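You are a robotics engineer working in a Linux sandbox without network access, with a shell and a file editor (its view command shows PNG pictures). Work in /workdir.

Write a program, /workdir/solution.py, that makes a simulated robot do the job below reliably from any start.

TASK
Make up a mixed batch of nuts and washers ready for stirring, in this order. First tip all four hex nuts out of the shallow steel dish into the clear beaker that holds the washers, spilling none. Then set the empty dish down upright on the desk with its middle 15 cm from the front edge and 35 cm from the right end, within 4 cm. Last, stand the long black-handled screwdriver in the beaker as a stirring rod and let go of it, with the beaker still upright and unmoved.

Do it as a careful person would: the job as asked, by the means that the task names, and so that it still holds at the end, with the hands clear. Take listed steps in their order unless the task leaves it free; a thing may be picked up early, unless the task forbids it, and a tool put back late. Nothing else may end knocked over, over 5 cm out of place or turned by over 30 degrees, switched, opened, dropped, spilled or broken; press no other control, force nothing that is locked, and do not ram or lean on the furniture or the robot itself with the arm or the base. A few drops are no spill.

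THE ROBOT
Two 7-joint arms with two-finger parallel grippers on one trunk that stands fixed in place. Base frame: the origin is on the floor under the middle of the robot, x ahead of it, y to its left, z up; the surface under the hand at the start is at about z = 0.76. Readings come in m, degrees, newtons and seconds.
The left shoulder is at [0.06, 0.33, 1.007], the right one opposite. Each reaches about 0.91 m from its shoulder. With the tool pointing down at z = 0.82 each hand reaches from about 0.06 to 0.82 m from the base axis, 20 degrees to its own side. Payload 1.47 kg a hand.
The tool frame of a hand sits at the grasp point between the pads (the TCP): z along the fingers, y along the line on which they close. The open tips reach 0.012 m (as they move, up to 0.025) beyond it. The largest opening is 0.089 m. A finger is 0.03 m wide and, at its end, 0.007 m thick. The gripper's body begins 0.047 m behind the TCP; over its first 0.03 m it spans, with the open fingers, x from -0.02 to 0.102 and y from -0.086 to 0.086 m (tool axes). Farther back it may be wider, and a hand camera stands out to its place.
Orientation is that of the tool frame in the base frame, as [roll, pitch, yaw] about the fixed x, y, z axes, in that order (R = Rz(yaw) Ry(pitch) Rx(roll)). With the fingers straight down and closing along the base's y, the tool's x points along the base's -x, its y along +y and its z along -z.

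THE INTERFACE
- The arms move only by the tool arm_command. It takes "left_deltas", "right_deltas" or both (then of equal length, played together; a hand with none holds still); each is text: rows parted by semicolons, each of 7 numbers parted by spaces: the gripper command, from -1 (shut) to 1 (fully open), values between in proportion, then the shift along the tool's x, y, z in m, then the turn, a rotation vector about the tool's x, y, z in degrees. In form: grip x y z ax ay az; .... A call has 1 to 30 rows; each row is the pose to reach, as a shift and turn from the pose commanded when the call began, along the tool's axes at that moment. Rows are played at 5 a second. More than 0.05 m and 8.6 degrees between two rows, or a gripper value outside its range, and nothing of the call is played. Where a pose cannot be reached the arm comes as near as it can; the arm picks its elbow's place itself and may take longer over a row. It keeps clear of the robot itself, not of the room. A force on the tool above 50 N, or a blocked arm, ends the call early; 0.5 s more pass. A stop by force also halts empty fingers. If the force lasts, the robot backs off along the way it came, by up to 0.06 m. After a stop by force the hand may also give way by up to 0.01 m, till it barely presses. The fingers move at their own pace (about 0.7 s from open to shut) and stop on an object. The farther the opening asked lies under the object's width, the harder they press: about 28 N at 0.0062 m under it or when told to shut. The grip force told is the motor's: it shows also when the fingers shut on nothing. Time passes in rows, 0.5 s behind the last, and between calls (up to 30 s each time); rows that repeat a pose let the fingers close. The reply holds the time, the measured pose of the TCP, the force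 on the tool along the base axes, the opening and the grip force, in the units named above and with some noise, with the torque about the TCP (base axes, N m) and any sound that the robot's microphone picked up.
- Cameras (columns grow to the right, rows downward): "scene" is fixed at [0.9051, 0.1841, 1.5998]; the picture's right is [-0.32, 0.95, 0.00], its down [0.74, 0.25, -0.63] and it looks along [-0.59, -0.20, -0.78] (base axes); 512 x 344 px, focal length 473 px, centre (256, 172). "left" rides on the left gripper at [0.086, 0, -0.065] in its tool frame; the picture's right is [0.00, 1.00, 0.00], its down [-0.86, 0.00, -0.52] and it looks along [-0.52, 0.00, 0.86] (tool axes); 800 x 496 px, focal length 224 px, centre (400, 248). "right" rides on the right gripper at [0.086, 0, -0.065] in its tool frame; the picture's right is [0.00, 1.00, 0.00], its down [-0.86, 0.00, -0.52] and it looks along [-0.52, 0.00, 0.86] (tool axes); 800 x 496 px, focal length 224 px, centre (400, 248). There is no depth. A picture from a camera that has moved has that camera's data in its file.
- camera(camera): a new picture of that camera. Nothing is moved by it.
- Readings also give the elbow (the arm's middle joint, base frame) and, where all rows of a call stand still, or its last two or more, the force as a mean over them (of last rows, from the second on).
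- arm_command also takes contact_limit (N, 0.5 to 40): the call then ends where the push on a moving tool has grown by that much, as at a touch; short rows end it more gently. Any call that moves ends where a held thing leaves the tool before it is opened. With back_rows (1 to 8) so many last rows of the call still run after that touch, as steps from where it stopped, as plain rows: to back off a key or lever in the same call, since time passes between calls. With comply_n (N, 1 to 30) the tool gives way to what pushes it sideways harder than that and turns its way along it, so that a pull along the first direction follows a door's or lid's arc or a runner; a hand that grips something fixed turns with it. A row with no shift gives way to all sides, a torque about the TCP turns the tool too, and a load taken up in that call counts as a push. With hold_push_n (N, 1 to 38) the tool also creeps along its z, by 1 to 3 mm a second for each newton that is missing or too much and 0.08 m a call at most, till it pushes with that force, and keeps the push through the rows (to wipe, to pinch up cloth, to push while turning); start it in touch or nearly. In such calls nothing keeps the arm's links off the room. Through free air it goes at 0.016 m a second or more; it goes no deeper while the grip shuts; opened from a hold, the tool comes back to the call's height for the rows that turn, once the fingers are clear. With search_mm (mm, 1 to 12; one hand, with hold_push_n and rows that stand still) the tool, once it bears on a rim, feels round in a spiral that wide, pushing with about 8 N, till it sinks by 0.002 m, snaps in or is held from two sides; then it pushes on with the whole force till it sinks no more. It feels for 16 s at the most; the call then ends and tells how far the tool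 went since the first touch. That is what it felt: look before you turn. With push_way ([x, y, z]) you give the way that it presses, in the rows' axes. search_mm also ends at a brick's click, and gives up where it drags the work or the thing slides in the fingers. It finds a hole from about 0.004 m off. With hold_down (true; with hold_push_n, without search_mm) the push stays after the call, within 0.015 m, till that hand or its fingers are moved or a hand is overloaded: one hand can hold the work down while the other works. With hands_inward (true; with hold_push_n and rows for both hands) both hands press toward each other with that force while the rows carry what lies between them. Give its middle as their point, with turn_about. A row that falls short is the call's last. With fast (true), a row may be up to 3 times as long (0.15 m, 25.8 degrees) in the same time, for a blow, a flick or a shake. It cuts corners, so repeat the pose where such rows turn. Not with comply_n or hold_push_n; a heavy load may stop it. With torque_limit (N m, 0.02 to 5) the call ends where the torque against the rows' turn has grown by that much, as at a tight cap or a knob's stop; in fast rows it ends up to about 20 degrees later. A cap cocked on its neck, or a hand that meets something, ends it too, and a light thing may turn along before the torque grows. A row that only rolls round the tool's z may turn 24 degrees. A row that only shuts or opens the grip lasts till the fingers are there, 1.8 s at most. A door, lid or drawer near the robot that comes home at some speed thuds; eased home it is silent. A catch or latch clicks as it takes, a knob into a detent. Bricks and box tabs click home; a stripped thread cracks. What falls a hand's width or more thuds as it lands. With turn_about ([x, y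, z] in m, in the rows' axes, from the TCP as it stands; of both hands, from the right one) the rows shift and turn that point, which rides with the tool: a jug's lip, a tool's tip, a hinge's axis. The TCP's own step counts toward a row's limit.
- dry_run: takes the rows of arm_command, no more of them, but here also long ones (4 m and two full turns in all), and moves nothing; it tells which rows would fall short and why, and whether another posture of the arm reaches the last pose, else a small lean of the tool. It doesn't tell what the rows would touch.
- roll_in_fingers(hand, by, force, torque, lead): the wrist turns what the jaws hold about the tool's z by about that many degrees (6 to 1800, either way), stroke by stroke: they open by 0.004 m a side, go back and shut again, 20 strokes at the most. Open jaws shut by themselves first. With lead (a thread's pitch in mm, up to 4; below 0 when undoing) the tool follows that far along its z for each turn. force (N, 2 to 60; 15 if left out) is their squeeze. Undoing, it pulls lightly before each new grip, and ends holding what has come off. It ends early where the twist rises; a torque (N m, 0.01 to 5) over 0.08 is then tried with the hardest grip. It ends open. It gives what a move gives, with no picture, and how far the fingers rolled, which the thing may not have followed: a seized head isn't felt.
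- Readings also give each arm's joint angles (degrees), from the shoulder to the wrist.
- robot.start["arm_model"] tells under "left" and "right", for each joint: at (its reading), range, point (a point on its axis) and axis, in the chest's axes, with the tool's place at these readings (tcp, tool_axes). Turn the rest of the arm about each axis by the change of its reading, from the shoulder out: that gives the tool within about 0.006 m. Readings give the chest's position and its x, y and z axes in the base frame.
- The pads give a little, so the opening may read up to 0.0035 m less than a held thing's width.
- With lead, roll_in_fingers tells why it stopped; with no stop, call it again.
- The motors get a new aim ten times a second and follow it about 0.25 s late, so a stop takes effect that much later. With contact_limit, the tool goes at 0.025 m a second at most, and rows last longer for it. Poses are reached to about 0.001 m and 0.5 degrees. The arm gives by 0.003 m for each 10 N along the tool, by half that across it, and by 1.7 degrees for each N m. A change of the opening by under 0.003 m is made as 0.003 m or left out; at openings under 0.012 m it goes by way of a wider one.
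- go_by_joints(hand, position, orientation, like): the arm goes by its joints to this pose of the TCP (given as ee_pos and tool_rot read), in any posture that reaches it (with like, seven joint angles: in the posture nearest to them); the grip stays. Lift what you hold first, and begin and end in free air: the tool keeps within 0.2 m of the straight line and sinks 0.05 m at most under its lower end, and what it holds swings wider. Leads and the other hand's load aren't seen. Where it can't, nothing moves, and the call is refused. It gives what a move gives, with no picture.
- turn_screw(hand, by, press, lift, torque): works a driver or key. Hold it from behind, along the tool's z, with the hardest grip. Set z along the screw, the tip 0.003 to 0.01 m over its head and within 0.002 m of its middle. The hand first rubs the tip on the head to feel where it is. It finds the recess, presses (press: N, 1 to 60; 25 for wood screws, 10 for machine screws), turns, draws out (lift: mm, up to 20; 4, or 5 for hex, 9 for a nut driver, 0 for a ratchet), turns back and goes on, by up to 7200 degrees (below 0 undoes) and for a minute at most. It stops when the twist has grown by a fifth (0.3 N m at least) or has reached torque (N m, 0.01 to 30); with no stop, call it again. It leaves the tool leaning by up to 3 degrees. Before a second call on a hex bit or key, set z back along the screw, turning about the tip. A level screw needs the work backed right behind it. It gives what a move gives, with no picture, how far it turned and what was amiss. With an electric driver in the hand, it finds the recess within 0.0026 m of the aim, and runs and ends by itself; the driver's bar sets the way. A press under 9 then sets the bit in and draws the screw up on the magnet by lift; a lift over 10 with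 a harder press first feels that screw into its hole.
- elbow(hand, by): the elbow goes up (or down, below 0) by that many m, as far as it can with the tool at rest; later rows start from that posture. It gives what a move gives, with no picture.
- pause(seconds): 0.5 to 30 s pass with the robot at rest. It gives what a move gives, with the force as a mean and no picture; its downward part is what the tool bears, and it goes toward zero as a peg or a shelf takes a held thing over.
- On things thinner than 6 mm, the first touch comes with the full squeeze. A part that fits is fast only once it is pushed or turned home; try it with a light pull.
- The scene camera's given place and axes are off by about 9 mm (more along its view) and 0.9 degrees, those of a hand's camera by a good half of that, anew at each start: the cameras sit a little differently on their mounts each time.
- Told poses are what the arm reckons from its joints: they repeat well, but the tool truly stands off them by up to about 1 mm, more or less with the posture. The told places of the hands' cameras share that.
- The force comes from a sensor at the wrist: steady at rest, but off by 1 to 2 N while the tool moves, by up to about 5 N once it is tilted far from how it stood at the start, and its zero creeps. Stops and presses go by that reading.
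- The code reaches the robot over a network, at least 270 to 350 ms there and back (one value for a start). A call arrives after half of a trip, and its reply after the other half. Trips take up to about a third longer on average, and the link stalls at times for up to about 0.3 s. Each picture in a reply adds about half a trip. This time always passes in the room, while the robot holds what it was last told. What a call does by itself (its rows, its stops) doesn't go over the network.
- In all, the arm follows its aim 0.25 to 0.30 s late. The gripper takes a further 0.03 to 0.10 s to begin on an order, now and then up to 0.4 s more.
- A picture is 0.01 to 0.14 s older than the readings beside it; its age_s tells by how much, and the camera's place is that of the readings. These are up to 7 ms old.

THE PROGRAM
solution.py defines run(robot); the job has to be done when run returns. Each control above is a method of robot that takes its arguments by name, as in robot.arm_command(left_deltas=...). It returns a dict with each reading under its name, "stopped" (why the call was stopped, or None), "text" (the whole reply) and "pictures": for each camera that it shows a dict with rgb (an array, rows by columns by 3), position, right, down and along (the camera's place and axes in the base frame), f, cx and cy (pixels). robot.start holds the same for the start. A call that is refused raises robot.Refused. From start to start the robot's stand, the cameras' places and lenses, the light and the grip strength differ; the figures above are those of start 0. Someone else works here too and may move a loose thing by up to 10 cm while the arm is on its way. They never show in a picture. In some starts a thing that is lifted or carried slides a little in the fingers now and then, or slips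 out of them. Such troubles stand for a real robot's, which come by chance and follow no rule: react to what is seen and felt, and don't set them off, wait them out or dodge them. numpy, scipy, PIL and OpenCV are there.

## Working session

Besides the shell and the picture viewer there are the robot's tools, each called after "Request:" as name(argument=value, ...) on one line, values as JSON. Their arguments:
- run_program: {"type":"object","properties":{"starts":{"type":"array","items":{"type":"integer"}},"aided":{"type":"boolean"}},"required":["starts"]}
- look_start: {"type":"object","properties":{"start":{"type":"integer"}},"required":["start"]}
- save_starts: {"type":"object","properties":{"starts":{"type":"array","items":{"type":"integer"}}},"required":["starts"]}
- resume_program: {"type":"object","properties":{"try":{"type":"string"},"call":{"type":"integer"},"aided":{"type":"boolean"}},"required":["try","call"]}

Start 0 reads:
time: 0.0
left_ee_pos: [0.3661, 0.1392, 1.2173]
left_tool_rot: [-179.8, 0.1, -179.9]
left_force: [0.0, 0.0, 0.0]
left_wrist_torque: [0.0, 0.0, 0.0]
left_finger_gap: 0.0888
left_grasp_force: 0.0
left_joint angles: [68.6, -18.2, -27.0, 91.0, -8.4, 105.1, -139.3]
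left_elbow: [0.0652, 0.3829, 1.3002]
right_ee_pos: [0.3688, -0.1315, 1.1734]
right_tool_rot: [-179.8, 0.0, -179.9]
right_force: [0.0, 0.0, 0.0]
right_wrist_torque: [0.0, 0.0, 0.0]
right_finger_gap: 0.0888
right_grasp_force: 0.1
right_joint angles: [59.2, -19.2, -19.9, 100.6, -6.6, 97.5, -140.7]
right_elbow: [0.0501, -0.3821, 1.3001]
chest position: [0.0, 0.0, 1.0069]
chest axes: [[1.0, -0.0002, 0.0], [0.0002, 1.0, 0.0], [0.0, 0.0, 1.0]]
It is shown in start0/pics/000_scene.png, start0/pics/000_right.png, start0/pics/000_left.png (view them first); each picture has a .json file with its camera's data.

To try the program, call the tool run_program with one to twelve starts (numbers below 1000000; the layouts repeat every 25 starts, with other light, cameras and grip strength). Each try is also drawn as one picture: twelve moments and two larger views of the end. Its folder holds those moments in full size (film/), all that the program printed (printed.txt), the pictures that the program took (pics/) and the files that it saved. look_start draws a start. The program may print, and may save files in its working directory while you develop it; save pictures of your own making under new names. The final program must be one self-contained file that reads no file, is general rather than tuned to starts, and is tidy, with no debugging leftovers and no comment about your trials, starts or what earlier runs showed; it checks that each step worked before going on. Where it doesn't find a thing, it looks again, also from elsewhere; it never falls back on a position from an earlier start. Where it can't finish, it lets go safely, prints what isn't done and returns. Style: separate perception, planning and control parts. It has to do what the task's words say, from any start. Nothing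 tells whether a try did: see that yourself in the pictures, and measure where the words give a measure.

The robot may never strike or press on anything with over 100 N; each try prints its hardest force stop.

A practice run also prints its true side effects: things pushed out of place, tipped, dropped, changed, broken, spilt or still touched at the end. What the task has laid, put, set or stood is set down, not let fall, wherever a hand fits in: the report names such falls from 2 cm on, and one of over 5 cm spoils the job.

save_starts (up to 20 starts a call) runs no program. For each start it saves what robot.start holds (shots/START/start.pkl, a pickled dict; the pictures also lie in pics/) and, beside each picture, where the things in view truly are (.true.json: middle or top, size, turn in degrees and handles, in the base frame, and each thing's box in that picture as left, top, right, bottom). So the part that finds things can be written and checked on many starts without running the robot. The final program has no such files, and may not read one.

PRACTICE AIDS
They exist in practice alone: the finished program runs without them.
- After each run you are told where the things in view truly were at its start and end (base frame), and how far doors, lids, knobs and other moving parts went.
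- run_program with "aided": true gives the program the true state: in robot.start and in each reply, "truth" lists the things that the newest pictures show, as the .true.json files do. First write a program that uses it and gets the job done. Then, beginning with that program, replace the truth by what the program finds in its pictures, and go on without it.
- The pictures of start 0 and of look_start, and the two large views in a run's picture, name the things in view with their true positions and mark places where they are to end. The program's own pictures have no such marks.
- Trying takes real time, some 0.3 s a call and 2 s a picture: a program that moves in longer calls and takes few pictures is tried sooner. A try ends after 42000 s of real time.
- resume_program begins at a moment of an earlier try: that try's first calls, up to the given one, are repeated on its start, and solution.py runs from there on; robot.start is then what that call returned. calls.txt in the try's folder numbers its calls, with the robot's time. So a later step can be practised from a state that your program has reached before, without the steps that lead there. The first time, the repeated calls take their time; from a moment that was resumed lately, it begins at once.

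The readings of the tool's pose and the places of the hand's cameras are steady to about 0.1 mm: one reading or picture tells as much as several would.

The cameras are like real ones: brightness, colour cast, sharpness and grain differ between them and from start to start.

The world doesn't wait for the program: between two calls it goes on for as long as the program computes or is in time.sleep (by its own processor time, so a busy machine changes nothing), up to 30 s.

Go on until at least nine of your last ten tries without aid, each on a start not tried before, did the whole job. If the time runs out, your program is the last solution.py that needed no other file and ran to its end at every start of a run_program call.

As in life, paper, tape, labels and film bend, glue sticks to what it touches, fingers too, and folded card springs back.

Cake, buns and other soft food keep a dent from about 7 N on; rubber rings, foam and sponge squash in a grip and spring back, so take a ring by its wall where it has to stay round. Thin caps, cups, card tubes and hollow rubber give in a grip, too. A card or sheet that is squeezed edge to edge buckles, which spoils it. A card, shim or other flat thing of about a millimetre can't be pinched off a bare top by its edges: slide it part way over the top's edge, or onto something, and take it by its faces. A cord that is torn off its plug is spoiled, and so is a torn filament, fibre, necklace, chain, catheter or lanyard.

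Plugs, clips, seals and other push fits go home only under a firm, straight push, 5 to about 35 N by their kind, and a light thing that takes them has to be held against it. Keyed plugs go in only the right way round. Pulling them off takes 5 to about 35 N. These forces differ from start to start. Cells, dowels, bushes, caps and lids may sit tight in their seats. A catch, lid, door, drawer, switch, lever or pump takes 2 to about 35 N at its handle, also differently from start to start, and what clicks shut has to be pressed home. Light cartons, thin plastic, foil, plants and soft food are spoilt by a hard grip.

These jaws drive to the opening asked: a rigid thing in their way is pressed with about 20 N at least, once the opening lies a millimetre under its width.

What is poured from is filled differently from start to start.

```bash
cd /workdir && ls -laR . | head -50 && cat start0/pics/*.json && nproc && free -g && python3 -c "import cv2, scipy, numpy; print(cv2.__version__, scipy.__version__, numpy.__version__)"
```

```text
.:
total 16
drwxr-xr-x  4 agent agent 4096 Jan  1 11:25 .
drwxr-xr-x 22 root  root  4096 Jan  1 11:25 ..
drwxr-xr-x  2 agent agent 4096 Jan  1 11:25 pics
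drwxr-xr-x  3 agent agent 4096 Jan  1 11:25 start0

./pics:
total 8
drwxr-xr-x 2 agent agent 4096 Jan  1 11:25 .
drwxr-xr-x 4 agent agent 4096 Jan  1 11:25 ..

./start0:
total 12
drwxr-xr-x 3 agent agent 4096 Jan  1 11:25 .
drwxr-xr-x 4 agent agent 4096 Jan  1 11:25 ..
drwxr-xr-x 2 agent agent 4096 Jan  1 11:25 pics

./start0/pics:
total 1232
drwxr-xr-x 2 agent agent   4096 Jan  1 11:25 .
drwxr-xr-x 3 agent agent   4096 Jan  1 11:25 ..
-rw-r--r-- 1 agent agent    196 Jan  1  1970 000_left.json
-rw-r--r-- 1 agent agent 462177 Jan  1  1970 000_left.png
-rw-r--r-- 1 agent agent    197 Jan  1  1970 000_right.json
-rw-r--r-- 1 agent agent 530826 Jan  1  1970 000_right.png
-rw-r--r-- 1 agent agent    197 Jan  1  1970 000_scene.json
-rw-r--r-- 1 agent agent 242698 Jan  1  1970 000_scene.png
{"position": [0.2791, 0.1399, 1.2809], "right": [-0.0001, 1.0, -0.0024], "down": [0.8551, 0.0013, 0.5184], "along": [0.5184, -0.002, -0.8551], "f": 223.9, "cx": 400.0, "cy": 248.0, "age_s": 0.029}{"position": [0.2831, -0.1322, 1.2387], "right": [-0.0007, 1.0, -0.0033], "down": [0.8554, 0.0023, 0.518], "along": [0.5179, -0.0024, -0.8554], "f": 223.9, "cx": 400.0, "cy": 248.0, "age_s": 0.043}{"position": [0.9051, 0.1841, 1.5998], "right": [-0.3157, 0.9488, 0.0], "down": [0.7393, 0.246, -0.6269], "along": [-0.5948, -0.1979, -0.7791], "f": 472.6, "cx": 256.0, "cy": 172.0, "age_s": 0.027}2
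               total        used        free      shared  buff/cache   available
Mem:               3           0           3           0           0           3
Swap:              0           0           0
4.12.0 1.16.1 2.3.5
```

View /workdir/start0/pics/000_scene.png

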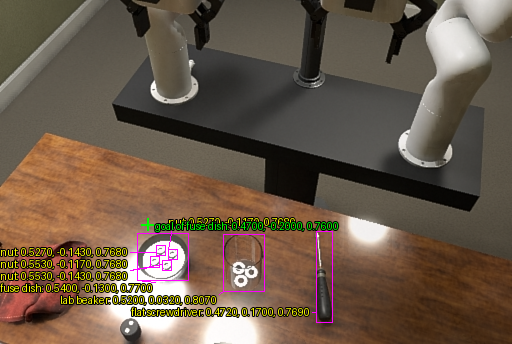

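View /workdir/start0/pics/000_right.png

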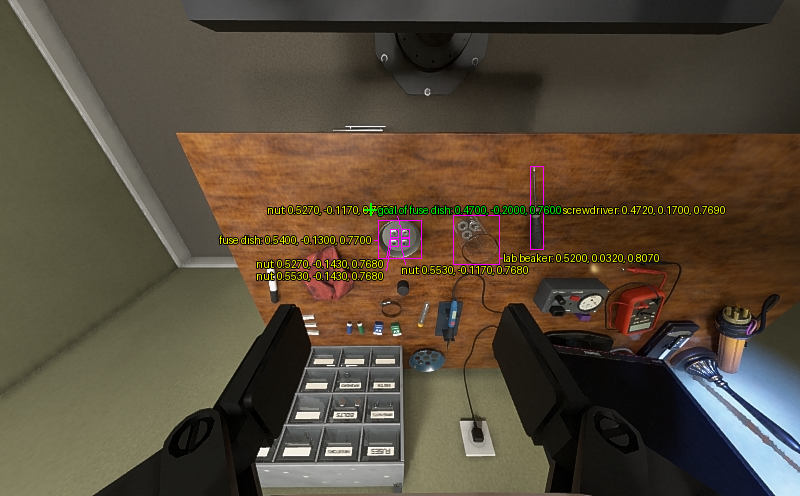

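View /workdir/start0/pics/000_left.png

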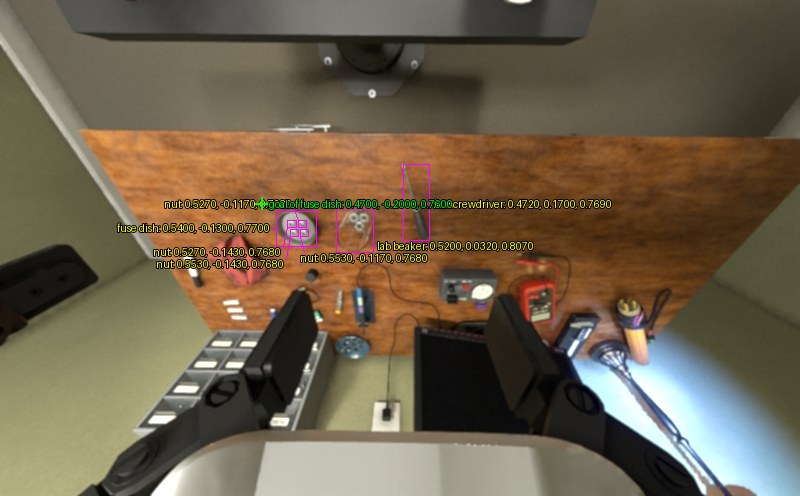

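Request:
save_starts(starts=[0,1,2,3,4,5,6,7,8,9,10,11,12,13,14,15,16,17,18,19])

```text
shots/0: start.pkl, pics/000_scene.true.json, pics/000_right.true.json, pics/000_left.true.json
shots/1: start.pkl, pics/000_scene.true.json, pics/000_right.true.json, pics/000_left.true.json
shots/2: start.pkl, pics/000_scene.true.json, pics/000_right.true.json, pics/000_left.true.json
shots/3: start.pkl, pics/000_scene.true.json, pics/000_right.true.json, pics/000_left.true.json
shots/4: start.pkl, pics/000_scene.true.json, pics/000_right.true.json, pics/000_left.true.json
shots/5: start.pkl, pics/000_scene.true.json, pics/000_right.true.json, pics/000_left.true.json
shots/6: start.pkl, pics/000_scene.true.json, pics/000_right.true.json, pics/000_left.true.json
shots/7: start.pkl, pics/000_scene.true.json, pics/000_right.true.json, pics/000_left.true.json
shots/8: start.pkl, pics/000_scene.true.json, pics/000_right.true.json, pics/000_left.true.json
shots/9: start.pkl, pics/000_scene.true.json, pics/000_right.true.json, pics/000_left.true.json
shots/10: start.pkl, pics/000_scene.true.json, pics/000_right.true.json, pics/000_left.true.json
shots/11: start.pkl, pics/000_scene.true.json, pics/000_right.true.json, pics/000_left.true.json
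shots/12: start.pkl, pics/000_scene.true.json, pics/000_right.true.json, pics/000_left.true.json
shots/13: start.pkl, pics/000_scene.true.json, pics/000_right.true.json, pics/000_left.true.json
shots/14: start.pkl, pics/000_scene.true.json, pics/000_right.true.json, pics/000_left.true.json
shots/15: start.pkl, pics/000_scene.true.json, pics/000_right.true.json, pics/000_left.true.json
shots/16: start.pkl, pics/000_scene.true.json, pics/000_right.true.json, pics/000_left.true.json
shots/17: start.pkl, pics/000_scene.true.json, pics/000_right.true.json, pics/000_left.true.json
shots/18: start.pkl, pics/000_scene.true.json, pics/000_right.true.json, pics/000_left.true.json
shots/19: start.pkl, pics/000_scene.true.json, pics/000_right.true.json, pics/000_left.true.json
```

```bash
cd /workdir && ls -R shots/0 && cat shots/0/pics/000_right.true.json && echo && cat shots/0/pics/000_scene.true.json && python3 -c "
import pickle
d=pickle.load(open('shots/0/start.pkl','rb'))
for k,v in d.items():
    if k=='pictures':
        for c,p in v.items(): print(c,{kk:(vv if kk!='rgb' else vv.shape) for kk,vv in p.items()})
    else: print(k,':',v)
"
```

```text
shots/0:
pics
start.pkl

shots/0/pics:
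000_left.json
000_left.png
000_left.true.json
000_right.json
000_right.png
000_right.true.json
000_scene.json
000_scene.png
000_scene.true.json
{"time_s": 0.0, "things": [{"name": "fuse dish", "centre": [0.54, -0.13, 0.77], "size": [0.1, 0.098, 0.019], "yaw": -90.0, "tilt": 0, "foot_top_z": [0.76, 0.779], "box": [378, 220, 421, 258]}, {"name": "lab beaker", "centre": [0.52, 0.032, 0.807], "size": [0.075, 0.071, 0.095], "yaw": -90.0, "tilt": 0, "foot_top_z": [0.76, 0.855], "box": [453, 215, 499, 264]}, {"name": "nut", "centre": [0.527, -0.117, 0.768], "size": [0.019, 0.016, 0.008], "yaw": -90.0, "tilt": 0, "foot_top_z": [0.764, 0.772], "box": [401, 229, 409, 237]}, {"name": "nut", "centre": [0.527, -0.143, 0.768], "size": [0.019, 0.016, 0.008], "yaw": -90.0, "tilt": 0, "foot_top_z": [0.764, 0.772], "box": [390, 229, 398, 237]}, {"name": "nut", "centre": [0.553, -0.117, 0.768], "size": [0.019, 0.016, 0.008], "yaw": -90.0, "tilt": 0, "foot_top_z": [0.764, 0.772], "box": [401, 238, 409, 246]}, {"name": "nut", "centre": [0.553, -0.143, 0.768], "size": [0.019, 0.016, 0.008], "yaw": -90.0, "tilt": 0, "foot_top_z": [0.764, 0.772], "box": [390, 239, 398, 246]}, {"name": "desk front", "top": [0.45, 0.25, 0.76], "size": [1.5, 0.24], "yaw": -90.0}, {"name": "flat screwdriver", "centre": [0.472, 0.17, 0.769], "size": [0.027, 0.027, 0.194], "yaw": -71.0, "tilt": 93, "foot_top_z": [0.747, 0.791], "box": [530, 166, 543, 249]}]}
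{"time_s": 0.0, "things": [{"name": "fuse dish", "centre": [0.54, -0.13, 0.77], "size": [0.1, 0.098, 0.019], "yaw": -90.0, "tilt": 0, "foot_top_z": [0.76, 0.779], "box": [137, 233, 188, 280]}, {"name": "lab beaker", "centre": [0.52, 0.032, 0.807], "size": [0.075, 0.071, 0.095], "yaw": -90.0, "tilt": 0, "foot_top_z": [0.76, 0.855], "box": [223, 234, 264, 291]}, {"name": "nut", "centre": [0.527, -0.117, 0.768], "size": [0.019, 0.016, 0.008], "yaw": -90.0, "tilt": 0, "foot_top_z": [0.764, 0.772], "box": [168, 249, 177, 259]}, {"name": "nut", "centre": [0.527, -0.143, 0.768], "size": [0.019, 0.016, 0.008], "yaw": -90.0, "tilt": 0, "foot_top_z": [0.764, 0.772], "box": [156, 245, 165, 255]}, {"name": "nut", "centre": [0.553, -0.117, 0.768], "size": [0.019, 0.016, 0.008], "yaw": -90.0, "tilt": 0, "foot_top_z": [0.764, 0.772], "box": [162, 260, 171, 270]}, {"name": "nut", "centre": [0.553, -0.143, 0.768], "size": [0.019, 0.016, 0.008], "yaw": -90.0, "tilt": 0, "foot_top_z": [0.764, 0.772], "box": [150, 256, 159, 267]}, {"name": "desk front", "top": [0.45, 0.25, 0.76], "size": [1.5, 0.24], "yaw": -90.0}, {"name": "flat screwdriver", "centre": [0.472, 0.17, 0.769], "size": [0.027, 0.027, 0.194], "yaw": -71.0, "tilt": 93, "foot_top_z": [0.747, 0.791], "box": [316, 231, 332, 322]}]}stopped : None
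text : time: 0.0
left_ee_pos: [0.3661, 0.1392, 1.2173]
left_tool_rot: [-179.8, 0.1, -179.9]
left_force: [0.0, 0.0, 0.0]
left_wrist_torque: [0.0, 0.0, 0.0]
left_finger_gap: 0.0888
left_grasp_force: 0.0
left_joint angles: [68.6, -18.2, -27.0, 91.0, -8.4, 105.1, -139.3]
left_elbow: [0.0652, 0.3829, 1.3002]
right_ee_pos: [0.3688, -0.1315, 1.1734]
right_tool_rot: [-179.8, 0.0, -179.9]
right_force: [0.0, 0.0, 0.0]
right_wrist_torque: [0.0, 0.0, 0.0]
right_finger_gap: 0.0888
right_grasp_force: 0.1
right_joint angles: [59.2, -19.2, -19.9, 100.6, -6.6, 97.5, -140.7]
right_elbow: [0.0501, -0.3821, 1.3001]
chest position: [0.0, 0.0, 1.0069]
chest axes: [[1.0, -0.0002, 0.0], [0.0002, 1.0, 0.0], [0.0, 0.0, 1.0]]
time : 0.0
left_ee_pos : [0.3661, 0.1392, 1.2173]
left_tool_rot : [-179.8, 0.1, -179.9]
left_force : [0.0, 0.0, 0.0]
left_wrist_torque : [0.0, 0.0, 0.0]
left_finger_gap : 0.0888
left_grasp_force : 0.0
left_joint angles : [68.6, -18.2, -27.0, 91.0, -8.4, 105.1, -139.3]
left_elbow : [0.0652, 0.3829, 1.3002]
right_ee_pos : [0.3688, -0.1315, 1.1734]
right_tool_rot : [-179.8, 0.0, -179.9]
right_force : [0.0, 0.0, 0.0]
right_wrist_torque : [0.0, 0.0, 0.0]
right_finger_gap : 0.0888
right_grasp_force : 0.1
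right_joint angles : [59.2, -19.2, -19.9, 100.6, -6.6, 97.5, -140.7]
right_elbow : [0.0501, -0.3821, 1.3001]
chest position : [0.0, 0.0, 1.0069]
chest axes : [[1.0, -0.0002, 0.0], [0.0002, 1.0, 0.0], [0.0, 0.0, 1.0]]
scene {'position': array([0.9051, 0.1841, 1.5998]), 'right': array([-0.3157,  0.9488,  0.    ]), 'down': array([ 0.7393,  0.246 , -0.6269]), 'along': array([-0.5948, -0.1979, -0.7791]), 'f': 472.6, 'cx': 256.0, 'cy': 172.0, 'age_s': 0.027, 'rgb': (344, 512, 3)}
right {'position': array([ 0.2831, -0.1322,  1.2387]), 'right': array([-7.0e-04,  1.0e+00, -3.3e-03]), 'down': array([0.8554, 0.0023, 0.518 ]), 'along': array([ 0.5179, -0.0024, -0.8554]), 'f': 223.9, 'cx': 400.0, 'cy': 248.0, 'age_s': 0.043, 'rgb': (496, 800, 3)}
left {'position': array([0.2791, 0.1399, 1.2809]), 'right': array([-1.0e-04,  1.0e+00, -2.4e-03]), 'down': array([0.8551, 0.0013, 0.5184]), 'along': array([ 0.5184, -0.002 , -0.8551]), 'f': 223.9, 'cx': 400.0, 'cy': 248.0, 'age_s': 0.029, 'rgb': (496, 800, 3)}
arm_model : {'left': {'at': [68.63, -18.25, -27.01, 90.98, -8.38, 105.08, -139.32], 'range': [[-175.0, 175.0], [-116.0, 118.0], [-175.0, 175.0], [-3.0, 181.0], [-175.0, 175.0], [-95.0, 178.0], [-175.0, 175.0]], 'point': [[0.06, 0.33, 0.0], [0.06, 0.33, 0.0], [0.0266, 0.4154, 0.2783], [0.065, 0.3828, 0.2929], [0.3082, 0.1897, 0.4569], [0.3082, 0.1897, 0.4569], [0.366, 0.1399, 0.3601]], 'axis': [[0.0, 0.0, -1.0], [0.9312, 0.3645, 0.0], [0.1141, -0.2916, -0.9497], [0.6725, 0.7263, -0.1422], [-0.7331, 0.6273, -0.2628], [0.6505, 0.7595, -0.0016], [-0.001, 0.0029, 1.0]], 'slides': [False, False, False, False, False, False, False], 'tcp': [0.3661, 0.1395, 0.2103], 'tool_axes': [[-1.0, -0.0017, -0.001], [-0.0017, 1.0, -0.0029], [0.001, -0.0029, -1.0]]}, 'right': {'at': [59.19, -19.15, -19.9, 100.64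, -6.64, 97.5, -140.68], 'range': [[-175.0, 175.0], [-116.0, 118.0], [-175.0, 175.0], [-3.0, 181.0], [-175.0, 175.0], [-95.0, 178.0], [-175.0, 175.0]], 'point': [[0.06, -0.33, 0.0], [0.06, -0.33, 0.0], [0.0108, -0.4126, 0.2768], [0.05, -0.3817, 0.293], [0.3101, -0.1787, 0.4134], [0.3101, -0.1787, 0.4134], [0.3688, -0.1308, 0.3163]], 'axis': [[0.0, 0.0, 1.0], [-0.8589, 0.5122, 0.0], [-0.168, -0.2818, 0.9447], [-0.6429, 0.7577, 0.1116], [0.7654, 0.6305, 0.1287], [-0.6355, 0.7721, -0.0031], [0.0006, -0.0035, -1.0]], 'slides': [False, False, False, False, False, False, False], 'tcp': [0.3689, -0.1313, 0.1665], 'tool_axes': [[-1.0, -0.0023, -0.0006], [-0.0023, 1.0, -0.0035], [0.0006, -0.0035, -1.0]]}}
```

```bash
cd /workdir && cat > /tmp/summ.py <<'E'
import json,pickle,glob,sys
import numpy as np
for s in range(25):
    try: d=pickle.load(open(f'shots/{s}/start.pkl','rb'))
    except: continue
    th={}
    for c in ['right','left','scene']:
        for t in json.load(open(f'shots/{s}/pics/000_{c}.true.json'))['things']:
            th.setdefault((t['name'],tuple(t.get('centre',t.get('top')))),t)
    print('---',s,d['left_ee_pos'],d['right_ee_pos'],d['left_tool_rot'],d['right_tool_rot'],d['chest position'],d['chest axes'][0], d['pictures']['right']['f'],d['pictures']['scene']['position'])
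    for k,t in th.items():
        if t['name']=='nut': continue
        print('   ',{a:b for a,b in t.items() if a not in('box',)})
    print('    nuts',[ (t['centre'],t['size']) for k,t in th.items() if t['name']=='nut'][:1])
E
python3 /tmp/summ.py
```

```text
--- 0 [0.3661, 0.1392, 1.2173] [0.3688, -0.1315, 1.1734] [-179.8, 0.1, -179.9] [-179.8, 0.0, -179.9] [0.0, 0.0, 1.0069] [1.0, -0.0002, 0.0] 223.9 [0.9051 0.1841 1.5998]
    {'name': 'fuse dish', 'centre': [0.54, -0.13, 0.77], 'size': [0.1, 0.098, 0.019], 'yaw': -90.0, 'tilt': 0, 'foot_top_z': [0.76, 0.779]}
    {'name': 'lab beaker', 'centre': [0.52, 0.032, 0.807], 'size': [0.075, 0.071, 0.095], 'yaw': -90.0, 'tilt': 0, 'foot_top_z': [0.76, 0.855]}
    {'name': 'desk front', 'top': [0.45, 0.25, 0.76], 'size': [1.5, 0.24], 'yaw': -90.0}
    {'name': 'flat screwdriver', 'centre': [0.472, 0.17, 0.769], 'size': [0.027, 0.027, 0.194], 'yaw': -71.0, 'tilt': 93, 'foot_top_z': [0.747, 0.791]}
    nuts [([0.527, -0.117, 0.768], [0.019, 0.016, 0.008])]
--- 1 [0.3745, 0.1132, 1.1431] [0.3468, -0.1819, 1.19] [180.0, 0.0, 179.9] [-180.0, 0.0, -180.0] [0.0001, -0.0, 1.007] [1.0, -0.0002, 0.0] 223.9 [ 0.5265 -0.6586  1.4921]
    {'name': 'fuse dish', 'centre': [0.59, -0.18, 0.77], 'size': [0.1, 0.098, 0.019], 'yaw': -90.0, 'tilt': 0, 'foot_top_z': [0.76, 0.779]}
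    {'name': 'lab beaker', 'centre': [0.57, -0.018, 0.807], 'size': [0.075, 0.071, 0.095], 'yaw': -90.0, 'tilt': 0, 'foot_top_z': [0.76, 0.855]}
    {'name': 'desk front', 'top': [0.5, 0.2, 0.76], 'size': [1.5, 0.24], 'yaw': -90.0}
    {'name': 'flat screwdriver', 'centre': [0.522, 0.12, 0.769], 'size': [0.027, 0.027, 0.194], 'yaw': -71.0, 'tilt': 93, 'foot_top_z': [0.747, 0.791]}
    nuts [([0.577, -0.167, 0.768], [0.019, 0.016, 0.008])]
--- 2 [0.3383, 0.1973, 1.1385] [0.3793, -0.0975, 1.159] [179.9, 0.0, -179.9] [-180.0, 0.0, -180.0] [-0.0001, -0.0, 1.007] [1.0, 0.0, 0.0] 223.9 [ 0.9826 -0.0045  1.5934]
    {'name': 'fuse dish', 'centre': [0.59, -0.08, 0.77], 'size': [0.1, 0.098, 0.019], 'yaw': -90.0, 'tilt': 0, 'foot_top_z': [0.76, 0.779]}
    {'name': 'lab beaker', 'centre': [0.57, 0.082, 0.807], 'size': [0.075, 0.071, 0.095], 'yaw': -90.0, 'tilt': 0, 'foot_top_z': [0.76, 0.855]}
    {'name': 'desk front', 'top': [0.5, 0.3, 0.76], 'size': [1.5, 0.24], 'yaw': -90.0}
    {'name': 'flat screwdriver', 'centre': [0.522, 0.22, 0.769], 'size': [0.027, 0.027, 0.194], 'yaw': -71.0, 'tilt': 93, 'foot_top_z': [0.747, 0.791]}
    nuts [([0.577, -0.067, 0.768], [0.019, 0.016, 0.008])]
--- 3 [0.3679, 0.1332, 1.1982] [0.3673, -0.1365, 1.1901] [180.0, 0.0, -180.0] [180.0, 0.1, -180.0] [0.0001, -0.0, 1.0071] [1.0, -0.0002, 0.0] 223.9 [ 0.8179 -0.517   1.4743]
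    {'name': 'fuse dish', 'centre': [0.59, -0.13, 0.77], 'size': [0.1, 0.098, 0.019], 'yaw': -90.0, 'tilt': 0, 'foot_top_z': [0.76, 0.779]}
    {'name': 'lab beaker', 'centre': [0.57, 0.032, 0.807], 'size': [0.075, 0.071, 0.095], 'yaw': -90.0, 'tilt': 0, 'foot_top_z': [0.76, 0.855]}
    {'name': 'desk front', 'top': [0.5, 0.25, 0.76], 'size': [1.5, 0.24], 'yaw': -90.0}
    {'name': 'flat screwdriver', 'centre': [0.522, 0.17, 0.769], 'size': [0.027, 0.027, 0.194], 'yaw': -71.0, 'tilt': 93, 'foot_top_z': [0.747, 0.791]}
    nuts [([0.577, -0.117, 0.768], [0.019, 0.016, 0.008])]
--- 4 [0.3742, 0.1164, 1.1577] [0.3697, -0.1291, 1.2417] [180.0, 0.0, 180.0] [180.0, 0.1, 180.0] [0.0, 0.0001, 1.007] [1.0, 0.0, 0.0] 223.9 [ 0.9241 -0.1701  1.5799]
    {'name': 'fuse dish', 'centre': [0.54, -0.13, 0.77], 'size': [0.1, 0.098, 0.019], 'yaw': -90.0, 'tilt': 0, 'foot_top_z': [0.76, 0.779]}
    {'name': 'lab beaker', 'centre': [0.52, 0.032, 0.807], 'size': [0.075, 0.071, 0.095], 'yaw': -90.0, 'tilt': 0, 'foot_top_z': [0.76, 0.855]}
    {'name': 'desk front', 'top': [0.45, 0.25, 0.76], 'size': [1.5, 0.24], 'yaw': -90.0}
    {'name': 'flat screwdriver', 'centre': [0.472, 0.17, 0.769], 'size': [0.027, 0.027, 0.194], 'yaw': -71.0, 'tilt': 93, 'foot_top_z': [0.747, 0.791]}
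    nuts [([0.527, -0.117, 0.768], [0.019, 0.016, 0.008])]
--- 5 [0.3674, 0.1353, 1.1976] [0.3522, -0.1712, 1.1393] [180.0, 0.0, -180.0] [-179.9, -0.1, 180.0] [0.0, 0.0001, 1.007] [1.0, -0.0002, 0.0] 223.9 [0.8829 0.3775 1.5471]
    {'name': 'fuse dish', 'centre': [0.59, -0.18, 0.77], 'size': [0.1, 0.098, 0.019], 'yaw': -90.0, 'tilt': 0, 'foot_top_z': [0.76, 0.779]}
    {'name': 'lab beaker', 'centre': [0.57, -0.018, 0.807], 'size': [0.075, 0.071, 0.095], 'yaw': -90.0, 'tilt': 0, 'foot_top_z': [0.76, 0.855]}
    {'name': 'desk front', 'top': [0.5, 0.2, 0.76], 'size': [1.5, 0.24], 'yaw': -90.0}
    {'name': 'flat screwdriver', 'centre': [0.522, 0.12, 0.769], 'size': [0.027, 0.027, 0.194], 'yaw': -71.0, 'tilt': 93, 'foot_top_z': [0.747, 0.791]}
    nuts [([0.577, -0.167, 0.768], [0.019, 0.016, 0.008])]
--- 6 [0.3344, 0.204, 1.1978] [0.3788, -0.0983, 1.214] [179.9, -0.1, 179.9] [-180.0, 0.0, 180.0] [-0.0, 0.0001, 1.0069] [1.0, -0.0002, 0.0] 223.9 [ 0.301  -0.5154  1.532 ]
    {'name': 'fuse dish', 'centre': [0.59, -0.08, 0.77], 'size': [0.1, 0.098, 0.019], 'yaw': -90.0, 'tilt': 0, 'foot_top_z': [0.76, 0.779]}
    {'name': 'lab beaker', 'centre': [0.57, 0.082, 0.807], 'size': [0.075, 0.071, 0.095], 'yaw': -90.0, 'tilt': 0, 'foot_top_z': [0.76, 0.855]}
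    {'name': 'desk front', 'top': [0.5, 0.3, 0.76], 'size': [1.5, 0.24], 'yaw': -90.0}
    {'name': 'flat screwdriver', 'centre': [0.522, 0.22, 0.769], 'size': [0.027, 0.027, 0.194], 'yaw': -71.0, 'tilt': 93, 'foot_top_z': [0.747, 0.791]}
    nuts [([0.577, -0.067, 0.768], [0.019, 0.016, 0.008])]
--- 7 [0.3665, 0.1379, 1.2035] [0.3635, -0.1456, 1.1394] [-180.0, 0.0, -180.0] [-180.0, 0.0, 179.9] [0.0001, -0.0001, 1.0069] [1.0, -0.0002, 0.0] 223.9 [0.9739 0.1973 1.5781]
    {'name': 'fuse dish', 'centre': [0.59, -0.13, 0.77], 'size': [0.1, 0.098, 0.019], 'yaw': -90.0, 'tilt': 0, 'foot_top_z': [0.76, 0.779]}
    {'name': 'lab beaker', 'centre': [0.57, 0.032, 0.807], 'size': [0.075, 0.071, 0.095], 'yaw': -90.0, 'tilt': 0, 'foot_top_z': [0.76, 0.855]}
    {'name': 'desk front', 'top': [0.5, 0.25, 0.76], 'size': [1.5, 0.24], 'yaw': -90.0}
    {'name': 'flat screwdriver', 'centre': [0.522, 0.17, 0.769], 'size': [0.027, 0.027, 0.194], 'yaw': -71.0, 'tilt': 93, 'foot_top_z': [0.747, 0.791]}
    nuts [([0.577, -0.117, 0.768], [0.019, 0.016, 0.008])]
--- 8 [0.3693, 0.1297, 1.1559] [0.3488, -0.1781, 1.2337] [179.9, 0.2, 180.0] [179.9, 0.1, 180.0] [0.0001, 0.0001, 1.007] [1.0, -0.0002, 0.0] 223.9 [ 0.777  -0.5787  1.3833]
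    {'name': 'fuse dish', 'centre': [0.54, -0.13, 0.77], 'size': [0.1, 0.098, 0.019], 'yaw': -90.0, 'tilt': 0, 'foot_top_z': [0.76, 0.779]}
    {'name': 'lab beaker', 'centre': [0.52, 0.032, 0.807], 'size': [0.075, 0.071, 0.095], 'yaw': -90.0, 'tilt': 0, 'foot_top_z': [0.76, 0.855]}
    {'name': 'desk front', 'top': [0.45, 0.25, 0.76], 'size': [1.5, 0.24], 'yaw': -90.0}
    {'name': 'flat screwdriver', 'centre': [0.472, 0.17, 0.769], 'size': [0.027, 0.027, 0.194], 'yaw': -71.0, 'tilt': 93, 'foot_top_z': [0.747, 0.791]}
    nuts [([0.527, -0.117, 0.768], [0.019, 0.016, 0.008])]
--- 9 [0.3141, 0.0643, 1.2433] [0.3208, -0.2239, 1.1782] [-180.0, 0.0, 180.0] [179.9, -0.1, -180.0] [-0.0001, -0.0, 1.007] [1.0, -0.0002, 0.0] 223.9 [ 0.4766 -0.5576  1.6055]
    {'name': 'fuse dish', 'centre': [0.59, -0.18, 0.77], 'size': [0.1, 0.098, 0.019], 'yaw': -90.0, 'tilt': 0, 'foot_top_z': [0.76, 0.779]}
    {'name': 'lab beaker', 'centre': [0.57, -0.018, 0.807], 'size': [0.075, 0.071, 0.095], 'yaw': -90.0, 'tilt': 0, 'foot_top_z': [0.76, 0.855]}
    {'name': 'desk front', 'top': [0.5, 0.2, 0.76], 'size': [1.5, 0.24], 'yaw': -90.0}
    {'name': 'flat screwdriver', 'centre': [0.522, 0.12, 0.769], 'size': [0.027, 0.027, 0.194], 'yaw': -71.0, 'tilt': 93, 'foot_top_z': [0.747, 0.791]}
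    nuts [([0.577, -0.167, 0.768], [0.019, 0.016, 0.008])]
--- 10 [0.3438, 0.1878, 1.1533] [0.369, -0.1314, 1.1569] [-180.0, 0.0, -180.0] [180.0, 0.0, 179.9] [0.0001, 0.0001, 1.0071] [1.0, -0.0002, 0.0] 223.9 [0.851  0.5491 1.4817]
    {'name': 'fuse dish', 'centre': [0.59, -0.08, 0.77], 'size': [0.1, 0.098, 0.019], 'yaw': -90.0, 'tilt': 0, 'foot_top_z': [0.76, 0.779]}
    {'name': 'lab beaker', 'centre': [0.57, 0.082, 0.807], 'size': [0.075, 0.071, 0.095], 'yaw': -90.0, 'tilt': 0, 'foot_top_z': [0.76, 0.855]}
    {'name': 'desk front', 'top': [0.5, 0.3, 0.76], 'size': [1.5, 0.24], 'yaw': -90.0}
    {'name': 'flat screwdriver', 'centre': [0.522, 0.22, 0.769], 'size': [0.027, 0.027, 0.194], 'yaw': -71.0, 'tilt': 93, 'foot_top_z': [0.747, 0.791]}
    nuts [([0.577, -0.067, 0.768], [0.019, 0.016, 0.008])]
--- 11 [0.3679, 0.1329, 1.1603] [0.3674, -0.1344, 1.2357] [-179.9, -0.1, 179.9] [180.0, 0.0, 180.0] [0.0001, -0.0002, 1.0071] [1.0, -0.0002, 0.0] 223.9 [ 0.9004 -0.0967  1.6557]
    {'name': 'fuse dish', 'centre': [0.59, -0.13, 0.77], 'size': [0.1, 0.098, 0.019], 'yaw': -90.0, 'tilt': 0, 'foot_top_z': [0.76, 0.779]}
    {'name': 'lab beaker', 'centre': [0.57, 0.032, 0.807], 'size': [0.075, 0.071, 0.095], 'yaw': -90.0, 'tilt': 0, 'foot_top_z': [0.76, 0.855]}
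    {'name': 'desk front', 'top': [0.5, 0.25, 0.76], 'size': [1.5, 0.24], 'yaw': -90.0}
    {'name': 'flat screwdriver', 'centre': [0.522, 0.17, 0.769], 'size': [0.027, 0.027, 0.194], 'yaw': -71.0, 'tilt': 93, 'foot_top_z': [0.747, 0.791]}
    {'name': 'washer', 'centre': [0.562, 0.043, 0.765], 'size': [0.024, 0.024, 0.003], 'yaw': -90.0, 'tilt': 0, 'foot_top_z': [0.764, 0.767]}
    nuts [([0.577, -0.117, 0.768], [0.019, 0.016, 0.008])]
--- 12 [0.367, 0.1361, 1.2221] [0.348, -0.1794, 1.2408] [180.0, 0.1, -180.0] [-180.0, 0.0, 180.0] [-0.0001, -0.0, 1.0068] [1.0, -0.0002, 0.0] 223.9 [ 0.7732 -0.5734  1.3952]
    {'name': 'fuse dish', 'centre': [0.54, -0.13, 0.77], 'size': [0.1, 0.098, 0.019], 'yaw': -90.0, 'tilt': 0, 'foot_top_z': [0.76, 0.779]}
    {'name': 'lab beaker', 'centre': [0.52, 0.032, 0.807], 'size': [0.075, 0.071, 0.095], 'yaw': -90.0, 'tilt': 0, 'foot_top_z': [0.76, 0.855]}
    {'name': 'desk front', 'top': [0.45, 0.25, 0.76], 'size': [1.5, 0.24], 'yaw': -90.0}
    {'name': 'flat screwdriver', 'centre': [0.472, 0.17, 0.769], 'size': [0.027, 0.027, 0.194], 'yaw': -71.0, 'tilt': 93, 'foot_top_z': [0.747, 0.791]}
    nuts [([0.527, -0.117, 0.768], [0.019, 0.016, 0.008])]
--- 13 [0.3694, 0.1299, 1.2147] [0.3287, -0.2126, 1.1768] [179.8, 0.0, -179.9] [180.0, 0.0, 180.0] [0.0001, -0.0001, 1.0069] [1.0, -0.0002, 0.0] 223.9 [0.6461 0.1591 1.7616]
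    {'name': 'fuse dish', 'centre': [0.59, -0.18, 0.77], 'size': [0.1, 0.098, 0.019], 'yaw': -90.0, 'tilt': 0, 'foot_top_z': [0.76, 0.779]}
    {'name': 'lab beaker', 'centre': [0.57, -0.018, 0.807], 'size': [0.075, 0.071, 0.095], 'yaw': -90.0, 'tilt': 0, 'foot_top_z': [0.76, 0.855]}
    {'name': 'desk front', 'top': [0.5, 0.2, 0.76], 'size': [1.5, 0.24], 'yaw': -90.0}
    {'name': 'flat screwdriver', 'centre': [0.522, 0.12, 0.769], 'size': [0.027, 0.027, 0.194], 'yaw': -71.0, 'tilt': 93, 'foot_top_z': [0.747, 0.791]}
    nuts [([0.577, -0.167, 0.768], [0.019, 0.016, 0.008])]
--- 14 [0.3354, 0.2012, 1.1806] [0.3679, -0.1336, 1.2009] [180.0, 0.0, 179.9] [-180.0, 0.0, 180.0] [-0.0001, -0.0, 1.0069] [1.0, -0.0002, 0.0] 223.9 [ 0.5882 -0.0427  1.7821]
    {'name': 'fuse dish', 'centre': [0.59, -0.08, 0.77], 'size': [0.1, 0.098, 0.019], 'yaw': -90.0, 'tilt': 0, 'foot_top_z': [0.76, 0.779]}
    {'name': 'lab beaker', 'centre': [0.57, 0.082, 0.807], 'size': [0.075, 0.071, 0.095], 'yaw': -90.0, 'tilt': 0, 'foot_top_z': [0.76, 0.855]}
    {'name': 'desk front', 'top': [0.5, 0.3, 0.76], 'size': [1.5, 0.24], 'yaw': -90.0}
    {'name': 'flat screwdriver', 'centre': [0.522, 0.22, 0.769], 'size': [0.027, 0.027, 0.194], 'yaw': -71.0, 'tilt': 93, 'foot_top_z': [0.747, 0.791]}
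    nuts [([0.577, -0.067, 0.768], [0.019, 0.016, 0.008])]
--- 15 [0.3648, 0.1419, 1.1989] [0.3439, -0.1871, 1.1783] [180.0, 0.0, 180.0] [180.0, -0.1, 180.0] [-0.0, -0.0001, 1.007] [1.0, -0.0002, 0.0] 223.9 [0.6336 0.0377 1.7814]
    {'name': 'fuse dish', 'centre': [0.59, -0.13, 0.77], 'size': [0.1, 0.098, 0.019], 'yaw': -90.0, 'tilt': 0, 'foot_top_z': [0.76, 0.779]}
    {'name': 'lab beaker', 'centre': [0.57, 0.032, 0.807], 'size': [0.075, 0.071, 0.095], 'yaw': -90.0, 'tilt': 0, 'foot_top_z': [0.76, 0.855]}
    {'name': 'desk front', 'top': [0.5, 0.25, 0.76], 'size': [1.5, 0.24], 'yaw': -90.0}
    {'name': 'flat screwdriver', 'centre': [0.522, 0.17, 0.769], 'size': [0.027, 0.027, 0.194], 'yaw': -71.0, 'tilt': 93, 'foot_top_z': [0.747, 0.791]}
    nuts [([0.577, -0.117, 0.768], [0.019, 0.016, 0.008])]
--- 16 [0.3414, 0.1917, 1.1482] [0.3647, -0.1431, 1.1535] [-180.0, 0.0, 180.0] [180.0, 0.0, 179.9] [0.0001, -0.0001, 1.0069] [1.0, -0.0002, 0.0] 223.9 [ 0.8226 -0.3122  1.6031]
    {'name': 'fuse dish', 'centre': [0.59, -0.08, 0.77], 'size': [0.1, 0.098, 0.019], 'yaw': -90.0, 'tilt': 0, 'foot_top_z': [0.76, 0.779]}
    {'name': 'lab beaker', 'centre': [0.57, 0.082, 0.807], 'size': [0.075, 0.071, 0.095], 'yaw': -90.0, 'tilt': 0, 'foot_top_z': [0.76, 0.855]}
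    {'name': 'desk front', 'top': [0.5, 0.3, 0.76], 'size': [1.5, 0.24], 'yaw': -90.0}
    {'name': 'flat screwdriver', 'centre': [0.522, 0.22, 0.769], 'size': [0.027, 0.027, 0.194], 'yaw': -71.0, 'tilt': 93, 'foot_top_z': [0.747, 0.791]}
    nuts [([0.577, -0.067, 0.768], [0.019, 0.016, 0.008])]
--- 17 [0.3686, 0.1325, 1.2243] [0.3469, -0.1825, 1.2431] [-180.0, 0.0, 180.0] [179.9, 0.1, 179.9] [0.0, 0.0, 1.007] [1.0, -0.0002, 0.0] 223.9 [ 0.7444 -0.5734  1.4581]
    {'name': 'fuse dish', 'centre': [0.59, -0.13, 0.77], 'size': [0.1, 0.098, 0.019], 'yaw': -90.0, 'tilt': 0, 'foot_top_z': [0.76, 0.779]}
    {'name': 'lab beaker', 'centre': [0.57, 0.032, 0.807], 'size': [0.075, 0.071, 0.095], 'yaw': -90.0, 'tilt': 0, 'foot_top_z': [0.76, 0.855]}
    {'name': 'desk front', 'top': [0.5, 0.25, 0.76], 'size': [1.5, 0.24], 'yaw': -90.0}
    {'name': 'flat screwdriver', 'centre': [0.522, 0.17, 0.769], 'size': [0.027, 0.027, 0.194], 'yaw': -71.0, 'tilt': 93, 'foot_top_z': [0.747, 0.791]}
    nuts [([0.577, -0.117, 0.768], [0.019, 0.016, 0.008])]
--- 18 [0.3509, 0.1735, 1.1577] [0.3609, -0.1524, 1.1735] [-180.0, 0.0, 180.0] [-180.0, -0.1, 179.9] [0.0, -0.0, 1.0068] [1.0, -0.0002, 0.0] 223.9 [ 0.7257 -0.5171  1.4793]
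    {'name': 'fuse dish', 'centre': [0.59, -0.08, 0.77], 'size': [0.1, 0.098, 0.019], 'yaw': -90.0, 'tilt': 0, 'foot_top_z': [0.76, 0.779]}
    {'name': 'lab beaker', 'centre': [0.57, 0.082, 0.807], 'size': [0.075, 0.071, 0.095], 'yaw': -90.0, 'tilt': 0, 'foot_top_z': [0.76, 0.855]}
    {'name': 'desk front', 'top': [0.5, 0.3, 0.76], 'size': [1.5, 0.24], 'yaw': -90.0}
    {'name': 'flat screwdriver', 'centre': [0.522, 0.22, 0.769], 'size': [0.027, 0.027, 0.194], 'yaw': -71.0, 'tilt': 93, 'foot_top_z': [0.747, 0.791]}
    nuts [([0.577, -0.067, 0.768], [0.019, 0.016, 0.008])]
--- 19 [0.3493, 0.177, 1.1861] [0.341, -0.1919, 1.1801] [-179.9, -0.1, -179.9] [-180.0, 0.0, -180.0] [0.0001, 0.0002, 1.007] [1.0, -0.0002, 0.0] 223.9 [ 0.655  -0.5839  1.492 ]
    {'name': 'fuse dish', 'centre': [0.59, -0.13, 0.77], 'size': [0.1, 0.098, 0.019], 'yaw': -90.0, 'tilt': 0, 'foot_top_z': [0.76, 0.779]}
    {'name': 'lab beaker', 'centre': [0.57, 0.032, 0.807], 'size': [0.075, 0.071, 0.095], 'yaw': -90.0, 'tilt': 0, 'foot_top_z': [0.76, 0.855]}
    {'name': 'desk front', 'top': [0.5, 0.25, 0.76], 'size': [1.5, 0.24], 'yaw': -90.0}
    {'name': 'flat screwdriver', 'centre': [0.522, 0.17, 0.769], 'size': [0.027, 0.027, 0.194], 'yaw': -71.0, 'tilt': 93, 'foot_top_z': [0.747, 0.791]}
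    nuts [([0.577, -0.117, 0.768], [0.019, 0.016, 0.008])]
```

```bash
cd /workdir && mkdir -p tmp && cat > /tmp/mont.py <<'E'
import pickle,cv2,numpy as np
ims=[]
for s in range(20):
    d=pickle.load(open(f'shots/{s}/start.pkl','rb'))
    im=d['pictures']['right']['rgb'][90:350,150:650].copy()
    cv2.putText(im,str(s),(5,20),0,0.7,(255,255,0),2)
    ims.append(im)
rows=[np.hstack(ims[i:i+4]) for i in range(0,20,4)]
cv2.imwrite('tmp/m_right.png',np.vstack(rows)[:,:,::-1])
ims=[]
for s in range(20):
    d=pickle.load(open(f'shots/{s}/start.pkl','rb'))
    im=d['pictures']['scene']['rgb'].copy()
    cv2.putText(im,str(s),(5,20),0,0.7,(255,255,0),2)
    ims.append(im)
rows=[np.hstack(ims[i:i+4]) for i in range(0,20,4)]
cv2.imwrite('tmp/m_scene.png',np.vstack(rows)[:,:,::-1])
E
python3 /tmp/mont.py
```

```text
(no output)
```

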